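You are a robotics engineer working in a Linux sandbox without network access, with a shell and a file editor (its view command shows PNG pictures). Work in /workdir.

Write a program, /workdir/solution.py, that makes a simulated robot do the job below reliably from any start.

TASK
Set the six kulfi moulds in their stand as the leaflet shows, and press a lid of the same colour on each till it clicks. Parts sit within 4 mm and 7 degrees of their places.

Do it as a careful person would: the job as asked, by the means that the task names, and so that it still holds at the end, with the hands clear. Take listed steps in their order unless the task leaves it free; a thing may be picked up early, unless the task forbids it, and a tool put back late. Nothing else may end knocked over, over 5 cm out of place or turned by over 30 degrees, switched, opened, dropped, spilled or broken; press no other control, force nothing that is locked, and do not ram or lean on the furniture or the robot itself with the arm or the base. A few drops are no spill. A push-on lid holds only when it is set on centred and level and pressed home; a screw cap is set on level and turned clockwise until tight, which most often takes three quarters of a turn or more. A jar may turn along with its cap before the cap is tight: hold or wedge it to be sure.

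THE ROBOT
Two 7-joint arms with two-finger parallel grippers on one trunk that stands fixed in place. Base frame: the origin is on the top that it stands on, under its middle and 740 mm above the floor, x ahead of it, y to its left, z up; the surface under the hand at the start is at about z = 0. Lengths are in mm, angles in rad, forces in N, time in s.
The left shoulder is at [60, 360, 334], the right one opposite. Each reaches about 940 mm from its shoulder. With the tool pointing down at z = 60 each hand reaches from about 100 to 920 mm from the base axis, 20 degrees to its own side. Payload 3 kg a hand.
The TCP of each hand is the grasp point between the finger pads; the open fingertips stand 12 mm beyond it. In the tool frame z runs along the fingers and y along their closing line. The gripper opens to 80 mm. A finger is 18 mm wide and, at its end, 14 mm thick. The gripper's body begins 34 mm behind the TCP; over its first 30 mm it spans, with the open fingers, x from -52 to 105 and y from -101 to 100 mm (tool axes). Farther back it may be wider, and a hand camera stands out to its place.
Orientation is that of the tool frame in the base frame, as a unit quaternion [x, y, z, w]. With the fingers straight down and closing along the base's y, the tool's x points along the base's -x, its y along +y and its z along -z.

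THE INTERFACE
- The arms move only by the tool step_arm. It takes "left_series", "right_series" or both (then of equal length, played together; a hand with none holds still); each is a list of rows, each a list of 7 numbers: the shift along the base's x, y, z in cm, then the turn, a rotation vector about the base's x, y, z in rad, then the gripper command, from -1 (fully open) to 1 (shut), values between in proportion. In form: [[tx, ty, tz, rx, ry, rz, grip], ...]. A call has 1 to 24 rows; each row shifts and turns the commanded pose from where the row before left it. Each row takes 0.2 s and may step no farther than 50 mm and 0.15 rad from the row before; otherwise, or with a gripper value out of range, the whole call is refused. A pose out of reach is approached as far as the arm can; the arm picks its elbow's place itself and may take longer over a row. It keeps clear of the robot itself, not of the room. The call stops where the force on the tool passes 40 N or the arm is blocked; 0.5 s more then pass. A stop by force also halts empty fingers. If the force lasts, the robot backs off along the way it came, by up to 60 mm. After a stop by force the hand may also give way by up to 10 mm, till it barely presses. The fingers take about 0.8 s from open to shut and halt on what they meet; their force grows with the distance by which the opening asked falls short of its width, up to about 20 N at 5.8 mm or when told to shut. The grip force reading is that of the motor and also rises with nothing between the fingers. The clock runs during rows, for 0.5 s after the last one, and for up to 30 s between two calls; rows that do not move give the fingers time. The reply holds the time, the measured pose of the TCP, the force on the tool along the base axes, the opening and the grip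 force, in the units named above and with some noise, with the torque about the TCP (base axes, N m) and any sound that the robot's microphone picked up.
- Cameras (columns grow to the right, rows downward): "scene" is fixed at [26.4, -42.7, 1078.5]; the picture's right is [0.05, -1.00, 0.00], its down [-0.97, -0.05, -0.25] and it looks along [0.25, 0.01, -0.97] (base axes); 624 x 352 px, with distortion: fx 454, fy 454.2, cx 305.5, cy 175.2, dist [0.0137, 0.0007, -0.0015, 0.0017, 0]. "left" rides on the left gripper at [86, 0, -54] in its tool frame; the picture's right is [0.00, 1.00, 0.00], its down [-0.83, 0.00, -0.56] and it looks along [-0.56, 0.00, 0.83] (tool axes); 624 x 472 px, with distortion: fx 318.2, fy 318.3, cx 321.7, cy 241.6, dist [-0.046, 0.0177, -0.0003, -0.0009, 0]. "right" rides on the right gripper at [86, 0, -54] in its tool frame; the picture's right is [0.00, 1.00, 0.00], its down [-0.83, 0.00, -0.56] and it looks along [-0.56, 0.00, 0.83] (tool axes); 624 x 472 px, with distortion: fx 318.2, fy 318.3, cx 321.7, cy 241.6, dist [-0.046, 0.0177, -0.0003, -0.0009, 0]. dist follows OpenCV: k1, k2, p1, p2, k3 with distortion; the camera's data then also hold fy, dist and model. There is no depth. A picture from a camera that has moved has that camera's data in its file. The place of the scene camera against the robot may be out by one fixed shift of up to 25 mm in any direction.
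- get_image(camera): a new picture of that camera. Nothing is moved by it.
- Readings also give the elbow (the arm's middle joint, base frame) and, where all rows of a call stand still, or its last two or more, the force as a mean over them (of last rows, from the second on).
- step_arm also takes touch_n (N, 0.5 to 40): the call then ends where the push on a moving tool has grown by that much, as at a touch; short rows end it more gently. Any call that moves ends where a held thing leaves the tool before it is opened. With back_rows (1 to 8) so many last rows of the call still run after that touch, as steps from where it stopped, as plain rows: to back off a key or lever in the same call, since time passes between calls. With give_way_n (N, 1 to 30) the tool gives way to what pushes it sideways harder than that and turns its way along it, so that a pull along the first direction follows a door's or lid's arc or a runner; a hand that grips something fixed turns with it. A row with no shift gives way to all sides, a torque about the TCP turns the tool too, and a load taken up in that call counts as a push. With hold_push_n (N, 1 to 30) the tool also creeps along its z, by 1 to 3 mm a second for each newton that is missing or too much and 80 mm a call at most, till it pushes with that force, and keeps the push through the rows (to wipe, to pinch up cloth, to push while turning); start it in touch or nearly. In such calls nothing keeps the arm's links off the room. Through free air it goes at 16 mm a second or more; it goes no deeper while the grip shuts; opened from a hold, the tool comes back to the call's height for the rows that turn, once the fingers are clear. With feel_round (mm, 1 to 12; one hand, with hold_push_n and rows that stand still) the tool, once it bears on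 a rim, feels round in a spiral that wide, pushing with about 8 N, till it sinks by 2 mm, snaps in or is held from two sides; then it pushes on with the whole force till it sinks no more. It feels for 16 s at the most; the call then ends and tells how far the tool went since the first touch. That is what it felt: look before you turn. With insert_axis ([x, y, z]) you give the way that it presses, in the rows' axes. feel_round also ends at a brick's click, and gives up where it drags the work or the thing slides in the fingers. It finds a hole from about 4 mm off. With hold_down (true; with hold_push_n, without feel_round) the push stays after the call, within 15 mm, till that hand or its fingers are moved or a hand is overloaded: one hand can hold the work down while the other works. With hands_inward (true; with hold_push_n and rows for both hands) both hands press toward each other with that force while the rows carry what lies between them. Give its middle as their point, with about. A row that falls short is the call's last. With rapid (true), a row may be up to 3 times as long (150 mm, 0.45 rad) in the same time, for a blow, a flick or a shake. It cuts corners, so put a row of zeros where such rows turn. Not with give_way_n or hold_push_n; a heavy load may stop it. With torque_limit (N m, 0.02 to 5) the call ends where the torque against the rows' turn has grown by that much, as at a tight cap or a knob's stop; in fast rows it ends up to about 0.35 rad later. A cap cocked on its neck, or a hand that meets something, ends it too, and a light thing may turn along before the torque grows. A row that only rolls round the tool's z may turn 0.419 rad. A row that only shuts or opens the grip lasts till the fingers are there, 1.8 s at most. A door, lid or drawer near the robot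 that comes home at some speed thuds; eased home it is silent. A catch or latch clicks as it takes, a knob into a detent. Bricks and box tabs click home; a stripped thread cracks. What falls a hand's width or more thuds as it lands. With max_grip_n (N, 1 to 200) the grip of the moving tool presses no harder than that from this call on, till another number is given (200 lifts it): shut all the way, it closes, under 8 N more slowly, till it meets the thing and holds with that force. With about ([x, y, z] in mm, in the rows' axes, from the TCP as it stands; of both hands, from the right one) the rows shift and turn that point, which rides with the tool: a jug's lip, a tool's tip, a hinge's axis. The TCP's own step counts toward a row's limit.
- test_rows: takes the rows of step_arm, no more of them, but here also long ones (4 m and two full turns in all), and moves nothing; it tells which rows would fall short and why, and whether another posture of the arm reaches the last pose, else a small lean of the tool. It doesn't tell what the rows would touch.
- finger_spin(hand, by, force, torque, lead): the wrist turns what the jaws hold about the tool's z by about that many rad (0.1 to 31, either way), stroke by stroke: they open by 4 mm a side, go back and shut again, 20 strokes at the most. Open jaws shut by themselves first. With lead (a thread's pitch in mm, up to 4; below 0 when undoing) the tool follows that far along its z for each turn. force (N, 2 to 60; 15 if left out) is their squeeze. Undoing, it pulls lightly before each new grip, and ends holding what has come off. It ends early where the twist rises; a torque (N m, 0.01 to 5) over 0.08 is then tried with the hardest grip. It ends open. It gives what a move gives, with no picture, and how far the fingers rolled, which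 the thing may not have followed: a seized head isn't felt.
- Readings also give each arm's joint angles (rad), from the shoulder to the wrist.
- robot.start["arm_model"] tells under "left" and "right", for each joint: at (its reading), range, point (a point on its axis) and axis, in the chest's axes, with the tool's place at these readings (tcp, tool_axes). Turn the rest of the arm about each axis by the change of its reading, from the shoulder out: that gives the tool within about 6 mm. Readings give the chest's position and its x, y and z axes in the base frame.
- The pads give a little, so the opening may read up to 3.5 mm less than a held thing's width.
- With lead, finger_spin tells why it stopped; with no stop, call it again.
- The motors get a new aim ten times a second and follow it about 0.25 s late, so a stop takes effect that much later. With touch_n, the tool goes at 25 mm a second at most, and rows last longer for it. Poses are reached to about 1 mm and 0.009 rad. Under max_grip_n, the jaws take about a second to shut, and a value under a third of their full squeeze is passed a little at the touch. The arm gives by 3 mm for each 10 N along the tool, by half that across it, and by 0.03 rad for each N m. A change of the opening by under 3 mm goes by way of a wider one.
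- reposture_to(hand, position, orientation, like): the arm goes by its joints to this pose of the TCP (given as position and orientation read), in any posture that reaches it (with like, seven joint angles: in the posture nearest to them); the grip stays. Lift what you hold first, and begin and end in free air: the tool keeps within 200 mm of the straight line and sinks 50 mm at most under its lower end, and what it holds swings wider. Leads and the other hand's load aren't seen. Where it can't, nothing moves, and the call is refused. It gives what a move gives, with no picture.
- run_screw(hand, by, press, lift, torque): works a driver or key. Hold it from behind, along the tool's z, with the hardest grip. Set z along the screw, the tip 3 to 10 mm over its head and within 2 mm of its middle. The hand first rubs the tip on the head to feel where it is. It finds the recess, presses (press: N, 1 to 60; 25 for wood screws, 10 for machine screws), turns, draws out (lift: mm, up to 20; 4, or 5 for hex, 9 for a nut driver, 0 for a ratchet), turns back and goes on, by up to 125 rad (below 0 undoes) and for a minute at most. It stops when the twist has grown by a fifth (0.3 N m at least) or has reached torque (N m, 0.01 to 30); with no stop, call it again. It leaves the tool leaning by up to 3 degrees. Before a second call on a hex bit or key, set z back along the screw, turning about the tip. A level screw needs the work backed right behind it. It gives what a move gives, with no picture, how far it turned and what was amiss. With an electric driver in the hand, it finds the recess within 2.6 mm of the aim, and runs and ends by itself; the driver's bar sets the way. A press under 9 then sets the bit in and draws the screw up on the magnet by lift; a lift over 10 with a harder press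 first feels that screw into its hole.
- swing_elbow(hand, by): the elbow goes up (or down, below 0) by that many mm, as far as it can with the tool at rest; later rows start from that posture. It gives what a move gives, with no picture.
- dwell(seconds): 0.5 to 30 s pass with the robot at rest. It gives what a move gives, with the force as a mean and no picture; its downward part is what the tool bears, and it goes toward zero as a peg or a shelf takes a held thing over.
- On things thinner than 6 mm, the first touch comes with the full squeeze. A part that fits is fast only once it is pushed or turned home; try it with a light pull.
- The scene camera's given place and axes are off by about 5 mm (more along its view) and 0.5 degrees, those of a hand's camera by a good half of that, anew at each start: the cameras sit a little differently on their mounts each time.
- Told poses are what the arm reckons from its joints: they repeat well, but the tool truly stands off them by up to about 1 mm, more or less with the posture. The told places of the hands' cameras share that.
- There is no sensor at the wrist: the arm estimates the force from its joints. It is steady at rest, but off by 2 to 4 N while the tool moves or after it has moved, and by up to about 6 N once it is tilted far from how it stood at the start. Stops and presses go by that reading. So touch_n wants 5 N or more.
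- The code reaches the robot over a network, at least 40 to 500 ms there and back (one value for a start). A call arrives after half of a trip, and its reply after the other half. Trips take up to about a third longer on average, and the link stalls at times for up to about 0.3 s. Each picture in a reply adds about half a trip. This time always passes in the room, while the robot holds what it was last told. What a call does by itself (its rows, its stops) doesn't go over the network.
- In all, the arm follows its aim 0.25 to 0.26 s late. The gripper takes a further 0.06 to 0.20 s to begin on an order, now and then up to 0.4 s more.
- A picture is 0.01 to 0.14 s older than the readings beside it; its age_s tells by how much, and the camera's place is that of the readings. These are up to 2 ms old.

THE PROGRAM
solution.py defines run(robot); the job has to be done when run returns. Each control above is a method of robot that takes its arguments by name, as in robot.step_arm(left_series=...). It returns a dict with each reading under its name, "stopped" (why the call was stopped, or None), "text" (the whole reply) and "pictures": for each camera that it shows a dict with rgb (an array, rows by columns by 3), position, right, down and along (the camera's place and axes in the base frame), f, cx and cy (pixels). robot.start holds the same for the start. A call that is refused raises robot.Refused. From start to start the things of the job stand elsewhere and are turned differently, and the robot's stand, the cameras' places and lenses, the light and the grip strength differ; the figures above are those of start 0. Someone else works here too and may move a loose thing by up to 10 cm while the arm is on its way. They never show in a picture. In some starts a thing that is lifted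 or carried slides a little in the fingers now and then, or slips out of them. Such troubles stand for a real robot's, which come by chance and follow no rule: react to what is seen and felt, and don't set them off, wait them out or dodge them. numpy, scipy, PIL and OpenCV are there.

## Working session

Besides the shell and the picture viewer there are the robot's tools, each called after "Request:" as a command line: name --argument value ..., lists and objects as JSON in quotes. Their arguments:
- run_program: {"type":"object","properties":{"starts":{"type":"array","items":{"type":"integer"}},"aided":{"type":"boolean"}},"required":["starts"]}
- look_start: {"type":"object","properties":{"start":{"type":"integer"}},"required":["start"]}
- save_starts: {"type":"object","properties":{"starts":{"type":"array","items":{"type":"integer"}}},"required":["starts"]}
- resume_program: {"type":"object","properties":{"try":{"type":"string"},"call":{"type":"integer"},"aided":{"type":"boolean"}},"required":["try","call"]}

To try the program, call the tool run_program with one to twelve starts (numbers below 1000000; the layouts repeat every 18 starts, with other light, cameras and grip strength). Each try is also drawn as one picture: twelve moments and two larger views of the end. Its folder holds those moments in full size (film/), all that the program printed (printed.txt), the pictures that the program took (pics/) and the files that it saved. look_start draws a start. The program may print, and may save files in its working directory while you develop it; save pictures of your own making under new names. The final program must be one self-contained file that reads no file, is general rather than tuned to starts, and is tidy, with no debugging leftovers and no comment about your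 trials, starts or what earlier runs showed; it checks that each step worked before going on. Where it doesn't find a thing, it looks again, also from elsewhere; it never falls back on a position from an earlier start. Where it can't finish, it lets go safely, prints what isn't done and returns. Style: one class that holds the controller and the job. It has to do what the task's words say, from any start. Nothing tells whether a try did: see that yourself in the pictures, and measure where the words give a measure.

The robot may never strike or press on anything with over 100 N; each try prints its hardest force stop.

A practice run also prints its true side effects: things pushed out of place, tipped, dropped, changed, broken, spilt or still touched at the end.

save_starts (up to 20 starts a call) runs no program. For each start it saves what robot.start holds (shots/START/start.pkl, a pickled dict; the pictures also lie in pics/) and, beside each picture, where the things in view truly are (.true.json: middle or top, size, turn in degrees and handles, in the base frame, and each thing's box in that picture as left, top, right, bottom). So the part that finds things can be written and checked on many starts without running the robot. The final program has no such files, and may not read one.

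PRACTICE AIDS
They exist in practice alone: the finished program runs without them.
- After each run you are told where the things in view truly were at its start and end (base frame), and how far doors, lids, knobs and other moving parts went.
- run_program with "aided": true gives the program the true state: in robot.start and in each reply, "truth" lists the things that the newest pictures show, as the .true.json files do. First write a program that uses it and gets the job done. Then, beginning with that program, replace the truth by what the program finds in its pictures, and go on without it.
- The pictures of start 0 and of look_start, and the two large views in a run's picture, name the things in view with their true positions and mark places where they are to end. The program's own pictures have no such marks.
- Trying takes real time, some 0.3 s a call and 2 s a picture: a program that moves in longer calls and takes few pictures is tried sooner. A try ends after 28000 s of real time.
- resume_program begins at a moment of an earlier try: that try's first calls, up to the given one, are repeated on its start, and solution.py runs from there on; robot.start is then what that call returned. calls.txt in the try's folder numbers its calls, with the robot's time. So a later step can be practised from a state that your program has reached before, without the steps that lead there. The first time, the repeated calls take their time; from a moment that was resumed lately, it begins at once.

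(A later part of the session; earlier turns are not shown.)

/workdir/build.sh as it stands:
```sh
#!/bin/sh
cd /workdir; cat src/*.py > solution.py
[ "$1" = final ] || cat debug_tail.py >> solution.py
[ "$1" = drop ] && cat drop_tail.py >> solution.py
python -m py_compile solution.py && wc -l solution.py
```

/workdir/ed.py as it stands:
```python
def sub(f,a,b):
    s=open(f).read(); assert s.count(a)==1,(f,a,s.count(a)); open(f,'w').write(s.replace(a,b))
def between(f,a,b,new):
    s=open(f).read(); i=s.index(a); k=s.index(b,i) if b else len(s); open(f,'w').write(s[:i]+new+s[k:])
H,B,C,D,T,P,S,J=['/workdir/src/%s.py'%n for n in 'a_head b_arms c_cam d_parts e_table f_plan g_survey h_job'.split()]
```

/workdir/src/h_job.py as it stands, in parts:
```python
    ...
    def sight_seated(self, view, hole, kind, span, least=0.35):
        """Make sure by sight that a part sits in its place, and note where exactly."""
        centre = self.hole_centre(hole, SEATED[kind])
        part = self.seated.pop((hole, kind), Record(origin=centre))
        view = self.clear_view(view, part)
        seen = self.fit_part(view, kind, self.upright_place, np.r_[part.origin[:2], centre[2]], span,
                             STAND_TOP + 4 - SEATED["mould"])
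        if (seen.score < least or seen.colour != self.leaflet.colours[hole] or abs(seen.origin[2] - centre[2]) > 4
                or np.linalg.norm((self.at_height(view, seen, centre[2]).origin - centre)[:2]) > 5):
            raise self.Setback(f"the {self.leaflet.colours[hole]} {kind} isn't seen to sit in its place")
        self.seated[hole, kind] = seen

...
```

View /workdir/runs/023_start65/film.png

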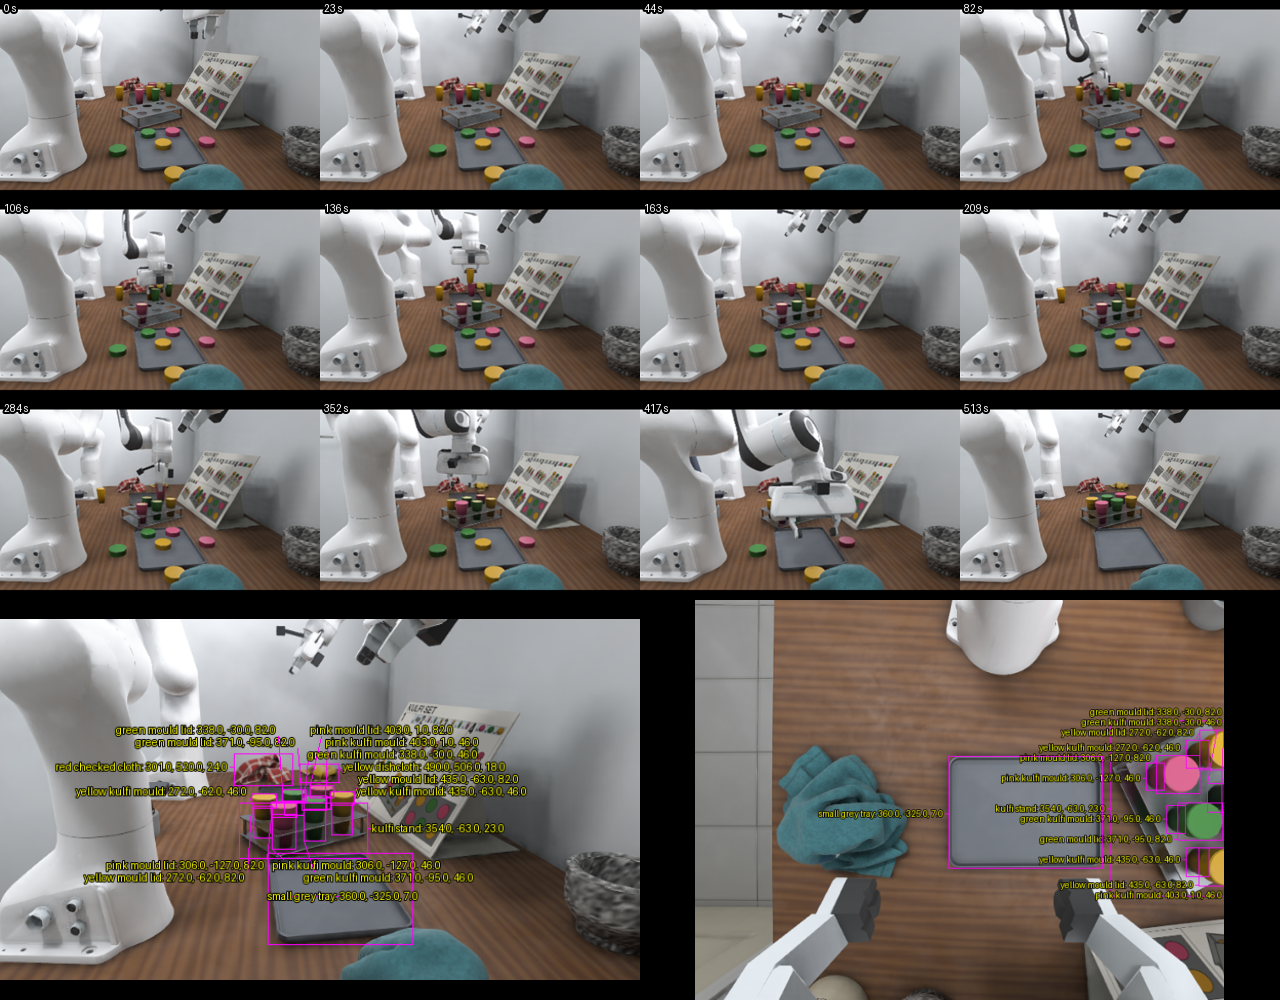

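```bash
cd /workdir; grep -v fit_any_way runs/023_start65/log.txt | awk '/==== step \(2, .mould/{f=1} f' | head -50 | cut -c1-260; echo; grep -n "survey" runs/023_start66/log.txt | cut -c1-600
```

```text
[ 120.8] ==== step (2, 'mould')
[ 128.1] send left 15 {} [382.9  216.9  165.9   -1.57   0.    -0.  ] F [-0.4, -1.9, -2.2] gap 64.0  
[ 128.1] look 23 left
[ 128.1]     fetchsight mould yellow [383.   215.33  45.71  -0.02  -0.  ] [382.92 216.2   84.7 ] sup 0.91 score 0.91 seen 1.00
[ 128.1]     fetchsight mould yellow [383.   215.35  45.74  -0.    -0.  ] [382.92 216.22  84.73] sup 0.90 score 0.90 seen 1.00
[ 128.1]     sight mould yellow [382.93 214.95  83.62]  sup 0.77 score 0.77 seen 1.00
[ 132.9] send left 6 {'touch_n': 9} [383.2  213.7   70.2   -1.57  -0.     0.  ] F [0.6, -1.7, 0.4] gap 64.0  
[ 132.9] look 24 left
[ 132.9]     fetchsight mould yellow [382.19 214.53  44.45  -0.    -0.  ] [382.13 214.58  83.45] sup 0.66 score 0.66 seen 1.00
[ 132.9]     fetchsight mould yellow [382.22 214.45  44.42  -0.01   0.  ] [382.28 215.01  83.41] sup 0.66 score 0.66 seen 1.00
[ 132.9]     sight mould yellow [382.16 214.62  83.48]  sup 0.65 score 0.65 seen 1.00
[ 134.8] send left 1 {} [383.1  213.9   70.1   -1.57  -0.     0.  ] F [-0.4, -1.5, 0.7] gap 43.6  
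[ 136.4] send left 5 {} [383.4  214.3  164.3   -1.57  -0.     0.01] F [-0.6, -0.8, -3.0] gap 43.6  
[ 140.3] send left 15 {} [434.6  -63.6  164.1    0.37   0.     0.  ] F [-0.1, 0.9, -2.1] gap 43.6  
[ 140.3] look 25 left
[ 140.3]     hold [-0.09  0.06 13.19  0.01  0.02] True
[ 140.3]     stand [354.38 -62.53  46.    -2.68]
[ 141.5] send left 2 {} [435.1  -62.6  157.2    0.37   0.01   0.01] F [-0.8, -1.0, -0.7] gap 43.6  
[ 142.9] send left 4 {} [435.4  -62.9  118.7    0.36   0.01   0.01] F [-1.6, -0.7, -1.5] gap 43.6  
[ 145.6] send left 11 {'touch_n': 7} [435.   -63.8   74.     0.37   0.01   0.02] F [-2.1, -0.4, 2.1] gap 43.6  stopped in row 11 (left hand): the force on the tool changed by as much as was asked; the commanded pose now lies on the row's line, as far along as 
[ 147.1] send left 1 {} [435.   -63.8   74.     0.37   0.01   0.02] F [-1.9, -0.1, 1.1] gap 54.5  
[ 148.6] send left 5 {} [435.3  -62.9  153.9    0.37   0.01   0.02] F [-0.2, -0.6, 0.3] gap 54.5  
[ 148.6] look 26 left
[ 148.6]     sight_seated mould yellow [432.78 -64.7   89.01]  sup 0.89 score 0.89 seen 1.00
[ 148.6] draw_back
[ 149.7] send left 1 {} [435.3  -62.9  153.8    0.37   0.01   0.02] F [-0.5, -1.1, 0.2] gap 64.4  
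[ 150.6] send left 2 {} [435.   -63.5  174.7    0.37   0.01   0.02] F [-1.5, 0.4, -0.3] gap 64.4  
[ 151.4] send right 1 {} [ 388.5  -419.8   349.2     0.01    0.6    -0.  ] F [-0.4, -1.2, -0.4] gap 79.9  
[ 153.7] send left 8 {} [400.3 140.1 349.5  -0.    0.6   0. ] F [-0.4, -0.1, -0.4] gap 64.4  
[ 157.6] swing left True [390.  420.7 350.5  -0.    0.6  -0. ] [-0.066, -0.271, -0.063, 2.283, -0.084, 1.723, -0.11] [54.1, 365.1, 661.2] 
[ 159.1] send left 4 {} [449.8  399.2  349.7   -0.     0.25   0.  ] F [-1.3, -0.2, -0.2] gap 64.4  
[ 159.1] look 27 left
[ 161.5] send left 8 {} [419.4  129.1  349.5    0.     0.15   0.  ] F [0.6, 1.1, -1.2] gap 64.4  
[ 161.5] look 28 left
[ 163.2] send left 5 {} [370.4  211.   350.2   -0.     0.6   -0.01] F [0.3, 0.2, -0.5] gap 64.4  
[ 163.2] look 29 left
[ 165.3] send left 7 {} [359.9 449.7 350.    0.    0.6  -0. ] F [0.1, -1.2, -0.8] gap 64.4  
[ 165.3] look 30 left
[ 166.4] send left 2 {} [390.4  419.4  349.3   -0.01   0.6    0.01] F [-1.0, 2.1, -0.2] gap 64.4  
[ 167.7] send right 4 {} [ 449.8  -399.6   350.4     0.      0.25    0.  ] F [-0.5, -1.0, 0.9] gap 79.9  
[ 167.7] look 31 right
[ 170.0] send right 8 {} [ 419.4  -130.2   349.2     0.      0.16    0.  ] F [-0.8, -1.2, 0.2] gap 79.9  
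[ 170.0] look 32 right
[ 171.8] send right 5 {} [ 370.6  -210.2   350.8    -0.01    0.59   -0.  ] F [-0.6, 0.4, 0.8] gap 79.9  
[ 171.8] look 33 right
[ 173.9] send right 7 {} [ 359.5 -450.3  349.8    0.     0.6   -0. ] F [-0.2, -1.1, 0.1] gap 79.9  
[ 173.9] look 34 right
[ 174.9] send right 2 {} [ 390.   -419.6   349.8     0.      0.6     0.01] F [-0.4, -0.2, 0.1] gap 79.9  
[ 174.9]     stand [354.16 -64.11  46.    -2.68]
[ 174.9] survey 49 [('mould', 'pink', [402, 302, 82]), ('lid', 'pink', [492, -327, 16]), ('lid', 'green', [217, -342, 16]), ('mould', 'green', [501, 298, 78]), ('lid', 'green', [317, -244, 20]), ('lid', 'yellow', [352, -481, 16]), ('mould', 'yellow', [218, 242

44:[  52.3] survey 91 [('mould', 'pink', [370, 205, 82]), ('lid', 'green', [372, -178, 20]), ('mould', 'yellow', [317, 274, 82]), ('lid', 'yellow', [243, -359, 16]), ('mould', 'green', [400, 354, 82]), ('mould', 'yellow', [500, 377, 78]), ('lid', 'pink', [212, -254, 16]), ('mould', 'pink', [225, 248, 78]), ('mould', 'green', [221, 143, 78]), ('lid', 'green', [522, -384, 16]), ('lid', 'pink', [210, -90, 16]), ('lid', 'yellow', [355, -287, 20])] [array([ 363.07, -274.01,   13.05,   -1.57]), array([359.3 , 275.27,  13.21,  -1.57])] [array([-5.35, -0.71,  8.6 ,  1.17, -2.95, -0.07]), array([-0.61,
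105:[ 124.0] survey 48 [('lid', 'yellow', [243, -359, 16]), ('mould', 'yellow', [318, 275, 82]), ('mould', 'green', [402, 353, 82]), ('lid', 'green', [372, -178, 20]), ('mould', 'pink', [225, 248, 78]), ('lid', 'pink', [212, -254, 16]), ('mould', 'yellow', [499, 377, 78]), ('lid', 'pink', [209, -90, 16]), ('lid', 'green', [522, -385, 16]), ('lid', 'yellow', [355, -287, 20])] [array([ 359.83, -274.45,   12.96,   -1.57]), array([359.25, 275.  ,  13.25,  -1.57])] [array([-5.35, -0.71,  8.6 ,  1.17, -2.95, -0.07]), array([-0.61, -0.93,  3.04,  1.73,  5.27, -0.12])]
205:[ 236.5] survey 79 [('lid', 'yellow', [243, -359, 16]), ('lid', 'green', [371, -178, 20]), ('lid', 'green', [522, -384, 16]), ('mould', 'green', [206, 194, 78]), ('lid', 'pink', [211, -254, 16]), ('lid', 'pink', [210, -89, 16]), ('lid', 'yellow', [356, -290, 20]), ('mould', 'pink', [226, 249, 78])] [array([ 359.77, -273.52,   13.04,   -1.57]), array([358.37, 274.77,  13.37,  -1.57])] [array([-5.35, -0.71,  8.6 ,  1.17, -2.95, -0.07]), array([-0.61, -0.93,  3.04,  1.73,  5.27, -0.12])]
```

```bash
cd /workdir && python - <<'EOF'
from ed import *
sub(J,"abs(seen.origin[2] - centre[2]) > 4\n","abs(seen.origin[2] - centre[2]) > 5\n")
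EOF
./build.sh && rm -rf src_v3 && cp -r src src_v3
```

```text
1490 solution.py
```

Request:
run_program --starts '[68,69,70,71,72,73,74,75,76,77,78,79]'

```text
start 68: the program ran to its end; ended at 413 s after 268 calls; force stops 0; side effects: none; picture: runs/024_start68/film.png
truly, at the start (base frame, mm): kulfi stand middle [351.0, -82.0, 23.0], turned -2.0 degrees; yellow kulfi mould middle [499.0, 204.0, 39.0], turned 9.0 degrees; green kulfi mould middle [507.0, 286.0, 39.0], turned 161.0 degrees; pink kulfi mould middle [319.0, 96.0, 43.0], turned 90.0 degrees; pink kulfi mould middle [401.0, 175.0, 43.0], turned 90.0 degrees; green kulfi mould middle [401.0, 96.0, 43.0], turned 90.0 degrees; yellow kulfi mould middle [319.0, 254.0, 43.0], turned 90.0 degrees; yellow mould lid middle [403.0, -457.0, 12.0], turned 90.0 degrees; green mould lid middle [549.0, -485.0, 8.0], turned 66.0 degrees; pink mould lid middle [403.0, -375.0, 12.0], turned 90.0 degrees; pink mould lid middle [403.0, -293.0, 12.0], turned 90.0 degrees; green mould lid middle [230.0, -322.0, 8.0], turned -153.0 degrees; yellow mould lid middle [224.0, -232.0, 8.0], turned -60.0 degrees; small grey tray middle [360.0, -375.0, 7.0], turned -90.0 degrees; kulfi leaflet middle [627.0, -54.0, 133.0], turned -87.0 degrees; stone mortar middle [700.0, -540.0, 45.0], turned -90.0 degrees
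truly, at the end (base frame, mm): kulfi stand middle [351.0, -82.0, 23.0], turned -2.0 degrees; yellow kulfi mould middle [279.0, -44.0, 46.0], turned 48.0 degrees; green kulfi mould middle [350.0, -118.0, 46.0], turned 152.0 degrees; pink kulfi mould middle [424.0, -50.0, 46.0], turned 41.0 degrees; pink kulfi mould middle [277.0, -117.0, 46.0], turned 74.0 degrees; green kulfi mould middle [352.0, -45.0, 46.0], turned 176.0 degrees; yellow kulfi mould middle [422.0, -119.0, 46.0], turned 87.0 degrees; yellow mould lid middle [422.0, -119.0, 82.0], turned -147.0 degrees; green mould lid middle [350.0, -118.0, 82.0], turned 126.0 degrees; pink mould lid middle [277.0, -117.0, 82.0], turned 137.0 degrees; pink mould lid middle [424.0, -50.0, 82.0], turned 170.0 degrees; green mould lid middle [352.0, -45.0, 82.0], turned -16.0 degrees; yellow mould lid middle [279.0, -44.0, 82.0], turned -22.0 degrees; red checked cloth middle [301.0, 470.0, 24.0], its own corners [[383.0, 473.0, 1.0], [331.0, 373.0, 1.0], [215.0, 357.0, 18.0], [347.0, 516.0, 1.0]], 21% lying open; yellow dishcloth middle [490.0, 456.0, 18.0], its own corners [[447.0, 466.0, 6.0], [490.0, 381.0, 1.0], [544.0, 489.0, 6.0], [499.0, 569.0, 2.0]], 25% lying open; small grey tray middle [360.0, -375.0, 7.0], turned -90.0 degrees
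All six moulds are in the stand with their lids on.
real 672 {'step_arm': 413.82, 'get_image': 118.37, 'test_rows': 61.52, 'reposture_to': 3.01} cpu 60 views 68

start 69: the program ran to its end; ended at 436 s after 267 calls; force stops 0; side effects: none; picture: runs/024_start69/film.png
truly, at the start (base frame, mm): kulfi stand middle [373.0, -94.0, 23.0], turned -99.0 degrees; yellow kulfi mould middle [331.0, 126.0, 43.0], turned 62.0 degrees; green kulfi mould middle [215.0, 103.0, 39.0], turned 97.0 degrees; pink kulfi mould middle [181.0, -156.0, 39.0], turned 99.0 degrees; pink kulfi mould middle [501.0, 168.0, 39.0], turned 164.0 degrees; green kulfi mould middle [407.0, 98.0, 43.0], turned 92.0 degrees; yellow kulfi mould middle [409.0, 186.0, 43.0], turned -119.0 degrees; yellow mould lid middle [327.0, -341.0, 12.0], turned 155.0 degrees; green mould lid middle [416.0, -285.0, 12.0], turned -65.0 degrees; pink mould lid middle [422.0, -376.0, 12.0], turned -102.0 degrees; pink mould lid middle [305.0, -427.0, 12.0], turned 160.0 degrees; green mould lid middle [533.0, -544.0, 8.0], turned -174.0 degrees; yellow mould lid middle [589.0, -387.0, 8.0], turned -99.0 degrees; kulfi leaflet middle [612.0, -94.0, 133.0], turned -85.0 degrees; small grey tray middle [360.0, -375.0, 7.0], turned -90.0 degrees; stone mortar middle [700.0, -540.0, 45.0], turned -90.0 degrees
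truly, at the end (base frame, mm): kulfi stand middle [373.0, -94.0, 23.0], turned -99.0 degrees; yellow kulfi mould middle [420.0, -27.0, 46.0], turned -44.0 degrees; green kulfi mould middle [338.0, -90.0, 46.0], turned -71.0 degrees; pink kulfi mould middle [398.0, -170.0, 46.0], turned 48.0 degrees; pink kulfi mould middle [347.0, -18.0, 46.0], turned 151.0 degrees; green kulfi mould middle [409.0, -98.0, 46.0], turned 48.0 degrees; yellow kulfi mould middle [326.0, -159.0, 46.0], turned -91.0 degrees; yellow mould lid middle [420.0, -27.0, 82.0], turned -83.0 degrees; green mould lid middle [409.0, -98.0, 82.0], turned -117.0 degrees; pink mould lid middle [398.0, -170.0, 82.0], turned -74.0 degrees; pink mould lid middle [347.0, -18.0, 82.0], turned -80.0 degrees; green mould lid middle [338.0, -90.0, 82.0], turned -120.0 degrees; yellow mould lid middle [326.0, -159.0, 82.0], turned 128.0 degrees; red checked cloth middle [301.0, 470.0, 24.0], its own corners [[383.0, 473.0, 1.0], [331.0, 373.0, 1.0], [215.0, 357.0, 18.0], [347.0, 516.0, 1.0]], 21% lying open; yellow dishcloth middle [490.0, 456.0, 18.0], its own corners [[447.0, 466.0, 6.0], [490.0, 381.0, 1.0], [544.0, 489.0, 6.0], [499.0, 569.0, 2.0]], 25% lying open; small grey tray middle [360.0, -375.0, 7.0], turned -90.0 degrees
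All six moulds are in the stand with their lids on.
real 676 {'step_arm': 385.85, 'get_image': 123.68, 'test_rows': 52.2, 'reposture_to': 4.25} cpu 63 views 68

start 70: the program ran to its end; ended at 658 s after 353 calls; force stops 0; side effects: none; picture: runs/024_start70/film.png
truly, at the start (base frame, mm): kulfi stand middle [284.0, 89.0, 23.0], turned 149.0 degrees; yellow kulfi mould middle [492.0, 397.0, 39.0], turned 98.0 degrees; green kulfi mould middle [407.0, 421.0, 43.0], turned -47.0 degrees; pink kulfi mould middle [464.0, 169.0, 39.0], turned -25.0 degrees; pink kulfi mould middle [344.0, 319.0, 43.0], turned 83.0 degrees; green kulfi mould middle [222.0, 486.0, 39.0], turned -114.0 degrees; yellow kulfi mould middle [318.0, 441.0, 43.0], turned 128.0 degrees; yellow mould lid middle [372.0, -253.0, 12.0], turned 166.0 degrees; green mould lid middle [385.0, -164.0, 12.0], turned 84.0 degrees; pink mould lid middle [440.0, -331.0, 8.0], turned -5.0 degrees; pink mould lid middle [402.0, -93.0, 12.0], turned 90.0 degrees; green mould lid middle [516.0, -235.0, 8.0], turned -83.0 degrees; yellow mould lid middle [229.0, -326.0, 8.0], turned 45.0 degrees; stone mortar middle [700.0, -340.0, 45.0], turned -90.0 degrees; kulfi leaflet middle [619.0, 127.0, 133.0], turned -94.0 degrees; lid middle [690.0, -490.0, 126.0], turned -90.0 degrees
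truly, at the end (base frame, mm): kulfi stand middle [284.0, 89.0, 23.0], turned 149.0 degrees; yellow kulfi mould middle [327.0, 21.0, 46.0], turned -13.0 degrees; green kulfi mould middle [266.0, 59.0, 46.0], turned -176.0 degrees; pink kulfi mould middle [363.0, 83.0, 46.0], turned -48.0 degrees; pink kulfi mould middle [204.0, 97.0, 46.0], turned 2.0 degrees; green kulfi mould middle [301.0, 119.0, 46.0], turned 64.0 degrees; yellow kulfi mould middle [242.0, 158.0, 46.0], turned 150.0 degrees; yellow mould lid middle [242.0, 158.0, 82.0], turned -153.0 degrees; green mould lid middle [301.0, 119.0, 82.0], turned 137.0 degrees; pink mould lid middle [204.0, 97.0, 82.0], turned -93.0 degrees; pink mould lid middle [363.0, 83.0, 82.0], turned -14.0 degrees; green mould lid middle [266.0, 59.0, 82.0], turned 1.0 degrees; yellow mould lid middle [327.0, 21.0, 82.0], turned -49.0 degrees; teal t-shirt middle [369.0, -468.0, 32.0], its own corners (two of the hem, then the upper outer ends) [[365.0, -389.0, 1.0], [373.0, -461.0, 1.0], [271.0, -517.0, 1.0], [446.0, -413.0, 1.0]], the middle of its top edge [347.0, -552.0, 5.0], 20% lying open; small black tray middle [366.0, 374.0, 7.0], turned -90.0 degrees; lid middle [690.0, -490.0, 126.0], turned -90.0 degrees
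At the mould of the back middle hole: the left hand didn't arrive: stopped in row 5 (left hand): the held thing left the tool; the commanded pose is now the measured one.
At the mould of the front middle hole: the left hand didn't arrive: stopped in row 9 (left hand): the force on the tool changed by as much as was asked; the commanded pose now lies on the row's line, as far along as the tool got.
All six moulds are in the stand with their lids on.
real 913 {'step_arm': 518.27, 'get_image': 165.14, 'test_rows': 80.16, 'reposture_to': 1.34} cpu 108 views 93

start 71: the program ran to its end; ended at 520 s after 293 calls; force stops 0; side effects: none; picture: runs/024_start71/film.png
truly, at the start (base frame, mm): kulfi stand middle [381.0, -29.0, 23.0], turned -89.0 degrees; yellow kulfi mould middle [387.0, 188.0, 43.0], turned 175.0 degrees; green kulfi mould middle [516.0, 317.0, 39.0], turned -160.0 degrees; pink kulfi mould middle [228.0, 34.0, 39.0], turned -116.0 degrees; pink kulfi mould middle [391.0, 310.0, 43.0], turned -115.0 degrees; green kulfi mould middle [495.0, 229.0, 39.0], turned 145.0 degrees; yellow kulfi mould middle [318.0, 304.0, 43.0], turned 90.0 degrees; yellow mould lid middle [214.0, -396.0, 8.0], turned -55.0 degrees; green mould lid middle [403.0, -240.0, 12.0], turned 45.0 degrees; pink mould lid middle [331.0, -421.0, 12.0], turned 75.0 degrees; pink mould lid middle [567.0, -346.0, 8.0], turned 147.0 degrees; green mould lid middle [220.0, -190.0, 8.0], turned 82.0 degrees; yellow mould lid middle [318.0, -262.0, 12.0], turned -89.0 degrees; kulfi leaflet middle [588.0, -74.0, 133.0], turned -85.0 degrees; small grey tray middle [360.0, -325.0, 7.0], turned -90.0 degrees; stone mortar middle [700.0, -490.0, 45.0], turned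 -90.0 degrees
truly, at the end (base frame, mm): kulfi stand middle [381.0, -29.0, 23.0], turned -89.0 degrees; yellow kulfi mould middle [415.0, 44.0, 46.0], turned -97.0 degrees; green kulfi mould middle [344.0, -28.0, 46.0], turned -174.0 degrees; pink kulfi mould middle [418.0, -100.0, 46.0], turned 133.0 degrees; pink kulfi mould middle [343.0, 43.0, 46.0], turned -154.0 degrees; green kulfi mould middle [417.0, -28.0, 46.0], turned -173.0 degrees; yellow kulfi mould middle [347.0, -101.0, 46.0], turned -79.0 degrees; yellow mould lid middle [347.0, -101.0, 82.0], turned 107.0 degrees; green mould lid middle [417.0, -28.0, 82.0], turned -146.0 degrees; pink mould lid middle [343.0, 43.0, 82.0], turned 130.0 degrees; pink mould lid middle [418.0, -100.0, 82.0], turned 143.0 degrees; green mould lid middle [344.0, -28.0, 82.0], turned -169.0 degrees; yellow mould lid middle [415.0, 44.0, 82.0], turned 60.0 degrees; red checked cloth middle [301.0, 520.0, 24.0], its own corners [[383.0, 523.0, 1.0], [331.0, 423.0, 1.0], [215.0, 407.0, 18.0], [347.0, 566.0, 1.0]], 21% lying open; yellow dishcloth middle [490.0, 506.0, 18.0], its own corners [[447.0, 516.0, 6.0], [490.0, 431.0, 1.0], [544.0, 539.0, 6.0], [499.0, 619.0, 2.0]], 25% lying open; small grey tray middle [360.0, -325.0, 7.0], turned -90.0 degrees
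At the mould of the back right hole: the pink mould isn't where it was.
All six moulds are in the stand with their lids on.
real 808 {'step_arm': 482.29, 'get_image': 144.05, 'test_rows': 70.08, 'reposture_to': 5.01} cpu 73 views 78

start 72: the program ran to its end; ended at 449 s after 277 calls; force stops 0; side effects: none; picture: runs/024_start72/film.png
truly, at the start (base frame, mm): kulfi stand middle [319.0, 1.0, 23.0], turned 47.0 degrees; yellow kulfi mould middle [319.0, 275.0, 43.0], turned 90.0 degrees; green kulfi mould middle [342.0, 342.0, 43.0], turned 140.0 degrees; pink kulfi mould middle [319.0, 196.0, 43.0], turned 90.0 degrees; pink kulfi mould middle [401.0, 275.0, 43.0], turned 90.0 degrees; green kulfi mould middle [221.0, 291.0, 39.0], turned 15.0 degrees; yellow kulfi mould middle [502.0, 395.0, 39.0], turned 105.0 degrees; yellow mould lid middle [571.0, -349.0, 8.0], turned -152.0 degrees; green mould lid middle [534.0, -271.0, 8.0], turned -93.0 degrees; pink mould lid middle [241.0, -303.0, 8.0], turned -11.0 degrees; pink mould lid middle [364.0, -434.0, 8.0], turned 90.0 degrees; green mould lid middle [365.0, -253.0, 12.0], turned -84.0 degrees; yellow mould lid middle [211.0, -183.0, 8.0], turned -158.0 degrees; kulfi leaflet middle [615.0, -3.0, 133.0], turned -102.0 degrees; small grey tray middle [360.0, -275.0, 7.0], turned -90.0 degrees; small black tray middle [360.0, 275.0, 7.0], turned -90.0 degrees
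truly, at the end (base frame, mm): kulfi stand middle [319.0, 1.0, 23.0], turned 47.0 degrees; yellow kulfi mould middle [395.0, 29.0, 46.0], turned -125.0 degrees; green kulfi mould middle [292.0, 26.0, 46.0], turned 175.0 degrees; pink kulfi mould middle [296.0, -76.0, 46.0], turned 108.0 degrees; pink kulfi mould middle [341.0, 79.0, 46.0], turned 16.0 degrees; green kulfi mould middle [346.0, -23.0, 46.0], turned 55.0 degrees; yellow kulfi mould middle [244.0, -25.0, 46.0], turned 101.0 degrees; yellow mould lid middle [244.0, -25.0, 82.0], turned -141.0 degrees; green mould lid middle [292.0, 26.0, 82.0], turned -174.0 degrees; pink mould lid middle [296.0, -76.0, 82.0], turned 89.0 degrees; pink mould lid middle [341.0, 79.0, 82.0], turned 7.0 degrees; green mould lid middle [346.0, -23.0, 82.0], turned -14.0 degrees; yellow mould lid middle [395.0, 29.0, 82.0], turned 161.0 degrees; teal t-shirt middle [369.0, -568.0, 32.0], its own corners (two of the hem, then the upper outer ends) [[365.0, -489.0, 1.0], [373.0, -561.0, 1.0], [271.0, -617.0, 1.0], [446.0, -513.0, 1.0]], the middle of its top edge [347.0, -652.0, 5.0], 20% lying open; red checked cloth middle [302.0, 570.0, 24.0], its own corners [[383.0, 573.0, 1.0], [331.0, 473.0, 1.0], [215.0, 457.0, 18.0], [347.0, 616.0, 1.0]], 21% lying open; yellow dishcloth middle [490.0, 556.0, 18.0], its own corners [[447.0, 566.0, 6.0], [490.0, 481.0, 1.0], [544.0, 589.0, 6.0], [499.0, 669.0, 2.0]], 25% lying open
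All six moulds are in the stand with their lids on.
real 732 {'step_arm': 443.96, 'get_image': 127.51, 'test_rows': 59.87, 'reposture_to': 4.17} cpu 60 views 68

start 73: the program ran to its end; ended at 614 s after 359 calls; force stops 0; side effects: none; picture: runs/024_start73/film.png
truly, at the start (base frame, mm): kulfi stand middle [389.0, 16.0, 23.0], turned -91.0 degrees; yellow kulfi mould middle [215.0, 383.0, 39.0], turned -100.0 degrees; green kulfi mould middle [370.0, 325.0, 43.0], turned 19.0 degrees; pink kulfi mould middle [211.0, 99.0, 39.0], turned 57.0 degrees; pink kulfi mould middle [216.0, 246.0, 39.0], turned 11.0 degrees; green kulfi mould middle [405.0, 219.0, 43.0], turned -54.0 degrees; yellow kulfi mould middle [501.0, 288.0, 39.0], turned 1.0 degrees; yellow mould lid middle [402.0, -357.0, 12.0], turned 90.0 degrees; green mould lid middle [225.0, -312.0, 8.0], turned -80.0 degrees; pink mould lid middle [213.0, -102.0, 8.0], turned -23.0 degrees; pink mould lid middle [575.0, -278.0, 8.0], turned 108.0 degrees; green mould lid middle [382.0, -254.0, 12.0], turned 157.0 degrees; yellow mould lid middle [222.0, -185.0, 8.0], turned 162.0 degrees; kulfi leaflet middle [583.0, 28.0, 133.0], turned -88.0 degrees; small black tray middle [360.0, 275.0, 7.0], turned -90.0 degrees; stone mortar middle [700.0, -440.0, 45.0], turned -90.0 degrees
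truly, at the end (base frame, mm): kulfi stand middle [389.0, 16.0, 23.0], turned -91.0 degrees; yellow kulfi mould middle [352.0, -55.0, 46.0], turned 96.0 degrees; green kulfi mould middle [351.0, 16.0, 46.0], turned -15.0 degrees; pink kulfi mould middle [423.0, -56.0, 46.0], turned 99.0 degrees; pink kulfi mould middle [353.0, 88.0, 46.0], turned -112.0 degrees; green kulfi mould middle [423.0, 15.0, 46.0], turned -23.0 degrees; yellow kulfi mould middle [426.0, 88.0, 46.0], turned -1.0 degrees; yellow mould lid middle [352.0, -55.0, 82.0], turned -144.0 degrees; green mould lid middle [351.0, 16.0, 82.0], turned 53.0 degrees; pink mould lid middle [423.0, -56.0, 82.0], turned 87.0 degrees; pink mould lid middle [353.0, 88.0, 82.0], turned 75.0 degrees; green mould lid middle [423.0, 15.0, 82.0], turned -87.0 degrees; yellow mould lid middle [426.0, 88.0, 82.0], turned -96.0 degrees; teal t-shirt middle [369.0, -568.0, 32.0], its own corners (two of the hem, then the upper outer ends) [[365.0, -489.0, 1.0], [373.0, -561.0, 1.0], [271.0, -617.0, 1.0], [446.0, -513.0, 1.0]], the middle of its top edge [347.0, -652.0, 5.0], 20% lying open; red checked cloth middle [302.0, 570.0, 24.0], its own corners [[383.0, 573.0, 1.0], [331.0, 473.0, 1.0], [215.0, 457.0, 18.0], [347.0, 616.0, 1.0]], 21% lying open; yellow dishcloth middle [490.0, 556.0, 18.0], its own corners [[447.0, 566.0, 6.0], [490.0, 481.0, 1.0], [544.0, 589.0, 6.0], [499.0, 669.0, 2.0]], 25% lying open
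At the mould of the back middle hole: the left hand didn't arrive: stopped in row 5 (left hand): the held thing left the tool; the commanded pose is now the measured one.
At the mould of the back left hole: the left hand didn't arrive: stopped in row 5 (left hand): the held thing left the tool; the commanded pose is now the measured one.
At the mould of the front middle hole: the left hand didn't arrive: stopped in row 5 (left hand): the held thing left the tool; the commanded pose is now the measured one.
All six moulds are in the stand with their lids on.
real 946 {'step_arm': 517.09, 'get_image': 166.16, 'test_rows': 93.24, 'reposture_to': 5.69} cpu 111 views 98

start 74: the program ran to its end; ended at 522 s after 300 calls; force stops 0; side effects: none; picture: runs/024_start74/film.png
truly, at the start (base frame, mm): kulfi stand middle [365.0, -44.0, 23.0], turned -85.0 degrees; yellow kulfi mould middle [388.0, 252.0, 43.0], turned -127.0 degrees; green kulfi mould middle [498.0, 334.0, 39.0], turned 55.0 degrees; pink kulfi mould middle [204.0, 5.0, 39.0], turned -76.0 degrees; pink kulfi mould middle [320.0, 146.0, 43.0], turned -89.0 degrees; green kulfi mould middle [499.0, 207.0, 39.0], turned 88.0 degrees; yellow kulfi mould middle [318.0, 304.0, 43.0], turned 90.0 degrees; yellow mould lid middle [388.0, -420.0, 12.0], turned 14.0 degrees; green mould lid middle [311.0, -378.0, 12.0], turned 75.0 degrees; pink mould lid middle [521.0, -314.0, 8.0], turned 168.0 degrees; pink mould lid middle [409.0, -228.0, 12.0], turned 107.0 degrees; green mould lid middle [212.0, -354.0, 8.0], turned 166.0 degrees; yellow mould lid middle [195.0, -139.0, 8.0], turned 8.0 degrees; small grey tray middle [360.0, -325.0, 7.0], turned -90.0 degrees; kulfi leaflet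 middle [652.0, -40.0, 133.0], turned -93.0 degrees; stone mortar middle [700.0, -490.0, 45.0], turned -90.0 degrees
truly, at the end (base frame, mm): kulfi stand middle [365.0, -44.0, 23.0], turned -85.0 degrees; yellow kulfi mould middle [394.0, 30.0, 46.0], turned -141.0 degrees; green kulfi mould middle [329.0, -46.0, 46.0], turned -36.0 degrees; pink kulfi mould middle [408.0, -112.0, 46.0], turned -79.0 degrees; pink kulfi mould middle [323.0, 24.0, 46.0], turned -52.0 degrees; green kulfi mould middle [401.0, -40.0, 46.0], turned 59.0 degrees; yellow kulfi mould middle [337.0, -119.0, 46.0], turned -30.0 degrees; yellow mould lid middle [337.0, -119.0, 82.0], turned 75.0 degrees; green mould lid middle [401.0, -40.0, 82.0], turned 128.0 degrees; pink mould lid middle [323.0, 24.0, 82.0], turned 173.0 degrees; pink mould lid middle [408.0, -112.0, 82.0], turned 62.0 degrees; green mould lid middle [329.0, -46.0, 82.0], turned -55.0 degrees; yellow mould lid middle [394.0, 30.0, 82.0], turned 48.0 degrees; red checked cloth middle [301.0, 520.0, 24.0], its own corners [[383.0, 523.0, 1.0], [331.0, 423.0, 1.0], [215.0, 407.0, 18.0], [347.0, 566.0, 1.0]], 21% lying open; yellow dishcloth middle [490.0, 506.0, 18.0], its own corners [[447.0, 516.0, 6.0], [490.0, 431.0, 1.0], [544.0, 539.0, 6.0], [499.0, 619.0, 2.0]], 25% lying open; small grey tray middle [360.0, -325.0, 7.0], turned -90.0 degrees
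At the mould of the front middle hole: the left hand didn't arrive: stopped in row 5 (left hand): the held thing left the tool; the commanded pose is now the measured one.
All six moulds are in the stand with their lids on.
real 793 {'step_arm': 451.37, 'get_image': 155.54, 'test_rows': 70.43, 'reposture_to': 6.87} cpu 76 views 78

start 75: the program ran to its end; ended at 472 s after 293 calls; force stops 0; side effects: none; picture: runs/024_start75/film.png
truly, at the start (base frame, mm): kulfi stand middle [262.0, -57.0, 23.0], turned -1.0 degrees; yellow kulfi mould middle [214.0, 106.0, 39.0], turned -36.0 degrees; green kulfi mould middle [503.0, 336.0, 39.0], turned 63.0 degrees; pink kulfi mould middle [322.0, 131.0, 43.0], turned 90.0 degrees; pink kulfi mould middle [383.0, 249.0, 43.0], turned 14.0 degrees; green kulfi mould middle [401.0, 154.0, 43.0], turned 99.0 degrees; yellow kulfi mould middle [230.0, 238.0, 39.0], turned 27.0 degrees; yellow mould lid middle [481.0, -406.0, 8.0], turned -121.0 degrees; green mould lid middle [436.0, -126.0, 8.0], turned 86.0 degrees; pink mould lid middle [412.0, -323.0, 12.0], turned 162.0 degrees; pink mould lid middle [441.0, -35.0, 8.0], turned 134.0 degrees; green mould lid middle [222.0, -325.0, 8.0], turned -112.0 degrees; yellow mould lid middle [379.0, -399.0, 12.0], turned -84.0 degrees; kulfi leaflet middle [641.0, -97.0, 133.0], turned -84.0 degrees; small grey tray middle [360.0, -325.0, 7.0], turned -90.0 degrees; teal t-shirt middle [370.0, -618.0, 32.0], its own corners (two of the hem, then the upper outer ends) [[365.0, -539.0, 1.0], [373.0, -611.0, 1.0], [271.0, -667.0, 1.0], [447.0, -563.0, 1.0]], the middle of its top edge [347.0, -702.0, 5.0], 20% lying open
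truly, at the end (base frame, mm): kulfi stand middle [262.0, -57.0, 23.0], turned -1.0 degrees; yellow kulfi mould middle [334.0, -94.0, 46.0], turned 5.0 degrees; green kulfi mould middle [262.0, -20.0, 46.0], turned -19.0 degrees; pink kulfi mould middle [190.0, -92.0, 46.0], turned 6.0 degrees; pink kulfi mould middle [335.0, -22.0, 46.0], turned -10.0 degrees; green kulfi mould middle [260.0, -93.0, 46.0], turned 143.0 degrees; yellow kulfi mould middle [190.0, -20.0, 46.0], turned -3.0 degrees; yellow mould lid middle [190.0, -20.0, 82.0], turned -72.0 degrees; green mould lid middle [260.0, -93.0, 82.0], turned 119.0 degrees; pink mould lid middle [335.0, -22.0, 82.0], turned -167.0 degrees; pink mould lid middle [190.0, -92.0, 82.0], turned 171.0 degrees; green mould lid middle [262.0, -20.0, 82.0], turned -65.0 degrees; yellow mould lid middle [334.0, -94.0, 82.0], turned 30.0 degrees; red checked cloth middle [301.0, 520.0, 24.0], its own corners [[383.0, 523.0, 1.0], [331.0, 423.0, 1.0], [215.0, 407.0, 18.0], [347.0, 566.0, 1.0]], 21% lying open; yellow dishcloth middle [490.0, 506.0, 18.0], its own corners [[447.0, 516.0, 6.0], [490.0, 431.0, 1.0], [544.0, 539.0, 6.0], [499.0, 619.0, 2.0]], 25% lying open; small grey tray middle [360.0, -325.0, 7.0], turned -90.0 degrees
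At the mould of the front right hole: the left hand didn't arrive: stopped in row 5 (left hand): the force on the tool changed by as much as was asked; the commanded pose now lies on the row's line, as far along as the tool got.
All six moulds are in the stand with their lids on.
real 789 {'step_arm': 439.54, 'get_image': 134.54, 'test_rows': 75.26, 'reposture_to': 7.35} cpu 79 views 77

start 76: the program ran to its end; ended at 599 s after 354 calls; force stops 0; side effects: none; picture: runs/024_start76/film.png
truly, at the start (base frame, mm): kulfi stand middle [392.0, -102.0, 23.0], turned -87.0 degrees; yellow kulfi mould middle [319.0, 175.0, 43.0], turned 90.0 degrees; green kulfi mould middle [435.0, 364.0, 39.0], turned -179.0 degrees; pink kulfi mould middle [494.0, 287.0, 39.0], turned -7.0 degrees; pink kulfi mould middle [213.0, 134.0, 39.0], turned -90.0 degrees; green kulfi mould middle [408.0, 190.0, 43.0], turned -108.0 degrees; yellow kulfi mould middle [227.0, 288.0, 39.0], turned 7.0 degrees; yellow mould lid middle [582.0, -477.0, 8.0], turned 114.0 degrees; green mould lid middle [361.0, -471.0, 12.0], turned 172.0 degrees; pink mould lid middle [231.0, -251.0, 8.0], turned -39.0 degrees; pink mould lid middle [392.0, -318.0, 12.0], turned 156.0 degrees; green mould lid middle [228.0, -377.0, 8.0], turned 114.0 degrees; yellow mould lid middle [220.0, -96.0, 8.0], turned 23.0 degrees; kulfi leaflet middle [620.0, -142.0, 133.0], turned -94.0 degrees; small grey tray middle [360.0, -375.0, 7.0], turned -90.0 degrees; small black tray middle [360.0, 175.0, 7.0], turned -90.0 degrees
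truly, at the end (base frame, mm): kulfi stand middle [392.0, -102.0, 23.0], turned -87.0 degrees; yellow kulfi mould middle [424.0, -28.0, 46.0], turned 173.0 degrees; green kulfi mould middle [356.0, -104.0, 46.0], turned -119.0 degrees; pink kulfi mould middle [352.0, -33.0, 46.0], turned 30.0 degrees; pink kulfi mould middle [431.0, -173.0, 46.0], turned -92.0 degrees; green kulfi mould middle [429.0, -101.0, 46.0], turned -159.0 degrees; yellow kulfi mould middle [360.0, -175.0, 46.0], turned -144.0 degrees; yellow mould lid middle [360.0, -175.0, 82.0], turned 56.0 degrees; green mould lid middle [356.0, -104.0, 82.0], turned -48.0 degrees; pink mould lid middle [352.0, -33.0, 82.0], turned -83.0 degrees; pink mould lid middle [431.0, -173.0, 82.0], turned 173.0 degrees; green mould lid middle [429.0, -101.0, 82.0], turned -111.0 degrees; yellow mould lid middle [424.0, -28.0, 82.0], turned 75.0 degrees; red checked cloth middle [301.0, 470.0, 24.0], its own corners [[383.0, 473.0, 1.0], [331.0, 373.0, 1.0], [215.0, 357.0, 18.0], [347.0, 516.0, 1.0]], 21% lying open; yellow dishcloth middle [490.0, 456.0, 18.0], its own corners [[447.0, 466.0, 6.0], [490.0, 381.0, 1.0], [544.0, 489.0, 6.0], [499.0, 569.0, 2.0]], 25% lying open; small grey tray middle [360.0, -375.0, 7.0], turned -90.0 degrees
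At the mould of the back right hole: the left hand didn't arrive: stopped in row 4 (left hand): the force on the tool changed by as much as was asked; the commanded pose now lies on the row's line, as far along as the tool got.
At the mould of the front middle hole: the left hand didn't arrive: out of reach.
All six moulds are in the stand with their lids on.
real 862 {'step_arm': 481.95, 'get_image': 153.7, 'test_rows': 79.02, 'reposture_to': 17.65} cpu 98 views 88

start 77: the program ran to its end; ended at 530 s after 309 calls; force stops 0; side effects: none; picture: runs/024_start77/film.png
truly, at the start (base frame, mm): kulfi stand middle [374.0, -117.0, 23.0], turned -87.0 degrees; yellow kulfi mould middle [247.0, -14.0, 39.0], turned 155.0 degrees; green kulfi mould middle [388.0, 154.0, 43.0], turned -136.0 degrees; pink kulfi mould middle [213.0, 104.0, 39.0], turned -12.0 degrees; pink kulfi mould middle [503.0, 236.0, 39.0], turned -109.0 degrees; green kulfi mould middle [222.0, 195.0, 39.0], turned -24.0 degrees; yellow kulfi mould middle [319.0, 254.0, 43.0], turned 90.0 degrees; yellow mould lid middle [419.0, -312.0, 12.0], turned 180.0 degrees; green mould lid middle [212.0, -226.0, 8.0], turned -162.0 degrees; pink mould lid middle [588.0, -435.0, 8.0], turned 73.0 degrees; pink mould lid middle [213.0, -512.0, 8.0], turned 156.0 degrees; green mould lid middle [215.0, -319.0, 8.0], turned 103.0 degrees; yellow mould lid middle [312.0, -423.0, 12.0], turned -105.0 degrees; small grey tray middle [360.0, -375.0, 7.0], turned -90.0 degrees; kulfi leaflet middle [635.0, -88.0, 133.0], turned -84.0 degrees; stone mortar middle [700.0, -540.0, 45.0], turned -90.0 degrees
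truly, at the end (base frame, mm): kulfi stand middle [374.0, -117.0, 23.0], turned -87.0 degrees; yellow kulfi mould middle [407.0, -44.0, 46.0], turned -152.0 degrees; green kulfi mould middle [411.0, -114.0, 46.0], turned 162.0 degrees; pink kulfi mould middle [412.0, -188.0, 46.0], turned 51.0 degrees; pink kulfi mould middle [333.0, -45.0, 46.0], turned -134.0 degrees; green kulfi mould middle [338.0, -119.0, 46.0], turned 177.0 degrees; yellow kulfi mould middle [341.0, -189.0, 46.0], turned -33.0 degrees; yellow mould lid middle [407.0, -44.0, 82.0], turned -107.0 degrees; green mould lid middle [411.0, -114.0, 82.0], turned 154.0 degrees; pink mould lid middle [412.0, -188.0, 82.0], turned -180.0 degrees; pink mould lid middle [333.0, -45.0, 82.0], turned 60.0 degrees; green mould lid middle [338.0, -119.0, 82.0], turned -134.0 degrees; yellow mould lid middle [341.0, -189.0, 82.0], turned -72.0 degrees; red checked cloth middle [302.0, 470.0, 24.0], its own corners [[383.0, 473.0, 1.0], [331.0, 373.0, 1.0], [215.0, 357.0, 18.0], [347.0, 516.0, 1.0]], 21% lying open; yellow dishcloth middle [490.0, 456.0, 18.0], its own corners [[447.0, 466.0, 6.0], [490.0, 381.0, 1.0], [544.0, 489.0, 6.0], [499.0, 569.0, 2.0]], 25% lying open; small grey tray middle [360.0, -375.0, 7.0], turned -90.0 degrees
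At the lid of the front middle hole: the left hand didn't arrive: stopped in row 6 (left hand): the held thing left the tool; the commanded pose is now the measured one.
All six moulds are in the stand with their lids on.
real 820 {'step_arm': 474.28, 'get_image': 139.28, 'test_rows': 68.7, 'reposture_to': 4.3} cpu 85 views 78

start 78: the program ran to its end; ended at 582 s after 294 calls; force stops 0; side effects: none; picture: runs/024_start78/film.png
truly, at the start (base frame, mm): kulfi stand middle [360.0, -100.0, 23.0], turned -90.0 degrees; yellow kulfi mould middle [388.0, 183.0, 43.0], turned 138.0 degrees; green kulfi mould middle [327.0, 259.0, 43.0], turned 38.0 degrees; pink kulfi mould middle [198.0, -89.0, 39.0], turned 22.0 degrees; pink kulfi mould middle [498.0, 231.0, 39.0], turned -33.0 degrees; green kulfi mould middle [320.0, 153.0, 43.0], turned -90.0 degrees; yellow kulfi mould middle [225.0, 274.0, 39.0], turned 151.0 degrees; yellow mould lid middle [225.0, -403.0, 8.0], turned 25.0 degrees; green mould lid middle [491.0, -369.0, 8.0], turned -70.0 degrees; pink mould lid middle [221.0, -201.0, 8.0], turned 20.0 degrees; pink mould lid middle [403.0, -384.0, 12.0], turned -87.0 degrees; green mould lid middle [376.0, -303.0, 12.0], turned -56.0 degrees; yellow mould lid middle [225.0, -316.0, 8.0], turned 41.0 degrees; kulfi leaflet middle [646.0, -159.0, 133.0], turned -92.0 degrees; small grey tray middle [371.0, -383.0, 7.0], turned -90.0 degrees; teal t-shirt middle [370.0, -668.0, 32.0], its own corners (two of the hem, then the upper outer ends) [[365.0, -589.0, 1.0], [373.0, -661.0, 1.0], [271.0, -717.0, 1.0], [447.0, -613.0, 1.0]], the middle of its top edge [347.0, -752.0, 5.0], 20% lying open
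truly, at the end (base frame, mm): kulfi stand middle [360.0, -100.0, 23.0], turned -90.0 degrees; yellow kulfi mould middle [396.0, -27.0, 46.0], turned 70.0 degrees; green kulfi mould middle [323.0, -99.0, 46.0], turned -163.0 degrees; pink kulfi mould middle [396.0, -173.0, 46.0], turned -56.0 degrees; pink kulfi mould middle [323.0, -27.0, 46.0], turned -58.0 degrees; green kulfi mould middle [395.0, -99.0, 46.0], turned 156.0 degrees; yellow kulfi mould middle [324.0, -171.0, 46.0], turned 67.0 degrees; yellow mould lid middle [324.0, -171.0, 82.0], turned 160.0 degrees; green mould lid middle [323.0, -99.0, 82.0], turned -26.0 degrees; pink mould lid middle [396.0, -173.0, 82.0], turned -128.0 degrees; pink mould lid middle [323.0, -27.0, 82.0], turned -45.0 degrees; green mould lid middle [395.0, -99.0, 82.0], turned -78.0 degrees; yellow mould lid middle [396.0, -27.0, 82.0], turned 105.0 degrees; red checked cloth middle [301.0, 470.0, 24.0], its own corners [[383.0, 473.0, 1.0], [331.0, 373.0, 1.0], [215.0, 357.0, 18.0], [347.0, 516.0, 1.0]], 21% lying open; yellow dishcloth middle [490.0, 456.0, 18.0], its own corners [[447.0, 466.0, 6.0], [490.0, 381.0, 1.0], [544.0, 489.0, 6.0], [499.0, 569.0, 2.0]], 25% lying open; small grey tray middle [371.0, -383.0, 7.0], turned -90.0 degrees
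At the mould of the back right hole: the pink mould isn't where it was.
All six moulds are in the stand with their lids on.
real 771 {'step_arm': 446.29, 'get_image': 153.74, 'test_rows': 71.67, 'reposture_to': 3.92} cpu 69 views 78

start 79: the program ran to its end; ended at 577 s after 322 calls; force stops 0; side effects: none; picture: runs/024_start79/film.png
truly, at the start (base frame, mm): kulfi stand middle [264.0, 11.0, 23.0], turned 172.0 degrees; yellow kulfi mould middle [219.0, 276.0, 39.0], turned 17.0 degrees; green kulfi mould middle [401.0, 354.0, 43.0], turned 90.0 degrees; pink kulfi mould middle [319.0, 196.0, 43.0], turned 90.0 degrees; pink kulfi mould middle [502.0, 335.0, 39.0], turned 71.0 degrees; green kulfi mould middle [451.0, -2.0, 39.0], turned -72.0 degrees; yellow kulfi mould middle [381.0, 269.0, 43.0], turned -112.0 degrees; yellow mould lid middle [354.0, -370.0, 12.0], turned -51.0 degrees; green mould lid middle [215.0, -404.0, 8.0], turned 105.0 degrees; pink mould lid middle [619.0, -237.0, 8.0], turned -99.0 degrees; pink mould lid middle [519.0, -366.0, 8.0], turned 101.0 degrees; green mould lid middle [364.0, -123.0, 8.0], turned -176.0 degrees; yellow mould lid middle [343.0, -280.0, 12.0], turned 117.0 degrees; kulfi leaflet middle [608.0, 43.0, 133.0], turned -89.0 degrees; stone mortar middle [700.0, -440.0, 45.0], turned -90.0 degrees; small black tray middle [360.0, 275.0, 7.0], turned -90.0 degrees
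truly, at the end (base frame, mm): kulfi stand middle [264.0, 11.0, 23.0], turned 172.0 degrees; yellow kulfi mould middle [198.0, 57.0, 46.0], turned -68.0 degrees; green kulfi mould middle [260.0, -23.0, 46.0], turned 37.0 degrees; pink kulfi mould middle [340.0, 37.0, 46.0], turned 141.0 degrees; pink kulfi mould middle [187.0, -15.0, 46.0], turned 50.0 degrees; green kulfi mould middle [268.0, 47.0, 46.0], turned -99.0 degrees; yellow kulfi mould middle [331.0, -33.0, 46.0], turned 102.0 degrees; yellow mould lid middle [331.0, -33.0, 82.0], turned 69.0 degrees; green mould lid middle [260.0, -23.0, 82.0], turned -139.0 degrees; pink mould lid middle [340.0, 37.0, 82.0], turned 25.0 degrees; pink mould lid middle [187.0, -15.0, 82.0], turned 141.0 degrees; green mould lid middle [268.0, 47.0, 82.0], turned 126.0 degrees; yellow mould lid middle [198.0, 57.0, 82.0], turned 129.0 degrees; teal t-shirt middle [369.0, -568.0, 32.0], its own corners (two of the hem, then the upper outer ends) [[365.0, -489.0, 1.0], [373.0, -561.0, 1.0], [271.0, -617.0, 1.0], [446.0, -513.0, 1.0]], the middle of its top edge [347.0, -652.0, 5.0], 20% lying open; red checked cloth middle [302.0, 570.0, 24.0], its own corners [[383.0, 573.0, 1.0], [331.0, 473.0, 1.0], [215.0, 457.0, 18.0], [347.0, 616.0, 1.0]], 21% lying open; yellow dishcloth middle [490.0, 556.0, 18.0], its own corners [[447.0, 566.0, 6.0], [490.0, 481.0, 1.0], [544.0, 589.0, 6.0], [499.0, 669.0, 2.0]], 25% lying open
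At the mould of the back left hole: the yellow mould isn't where it was.
All six moulds are in the stand with their lids on.
real 877 {'step_arm': 504.92, 'get_image': 157.5, 'test_rows': 77.53, 'reposture_to': 1.65} cpu 84 views 84
```

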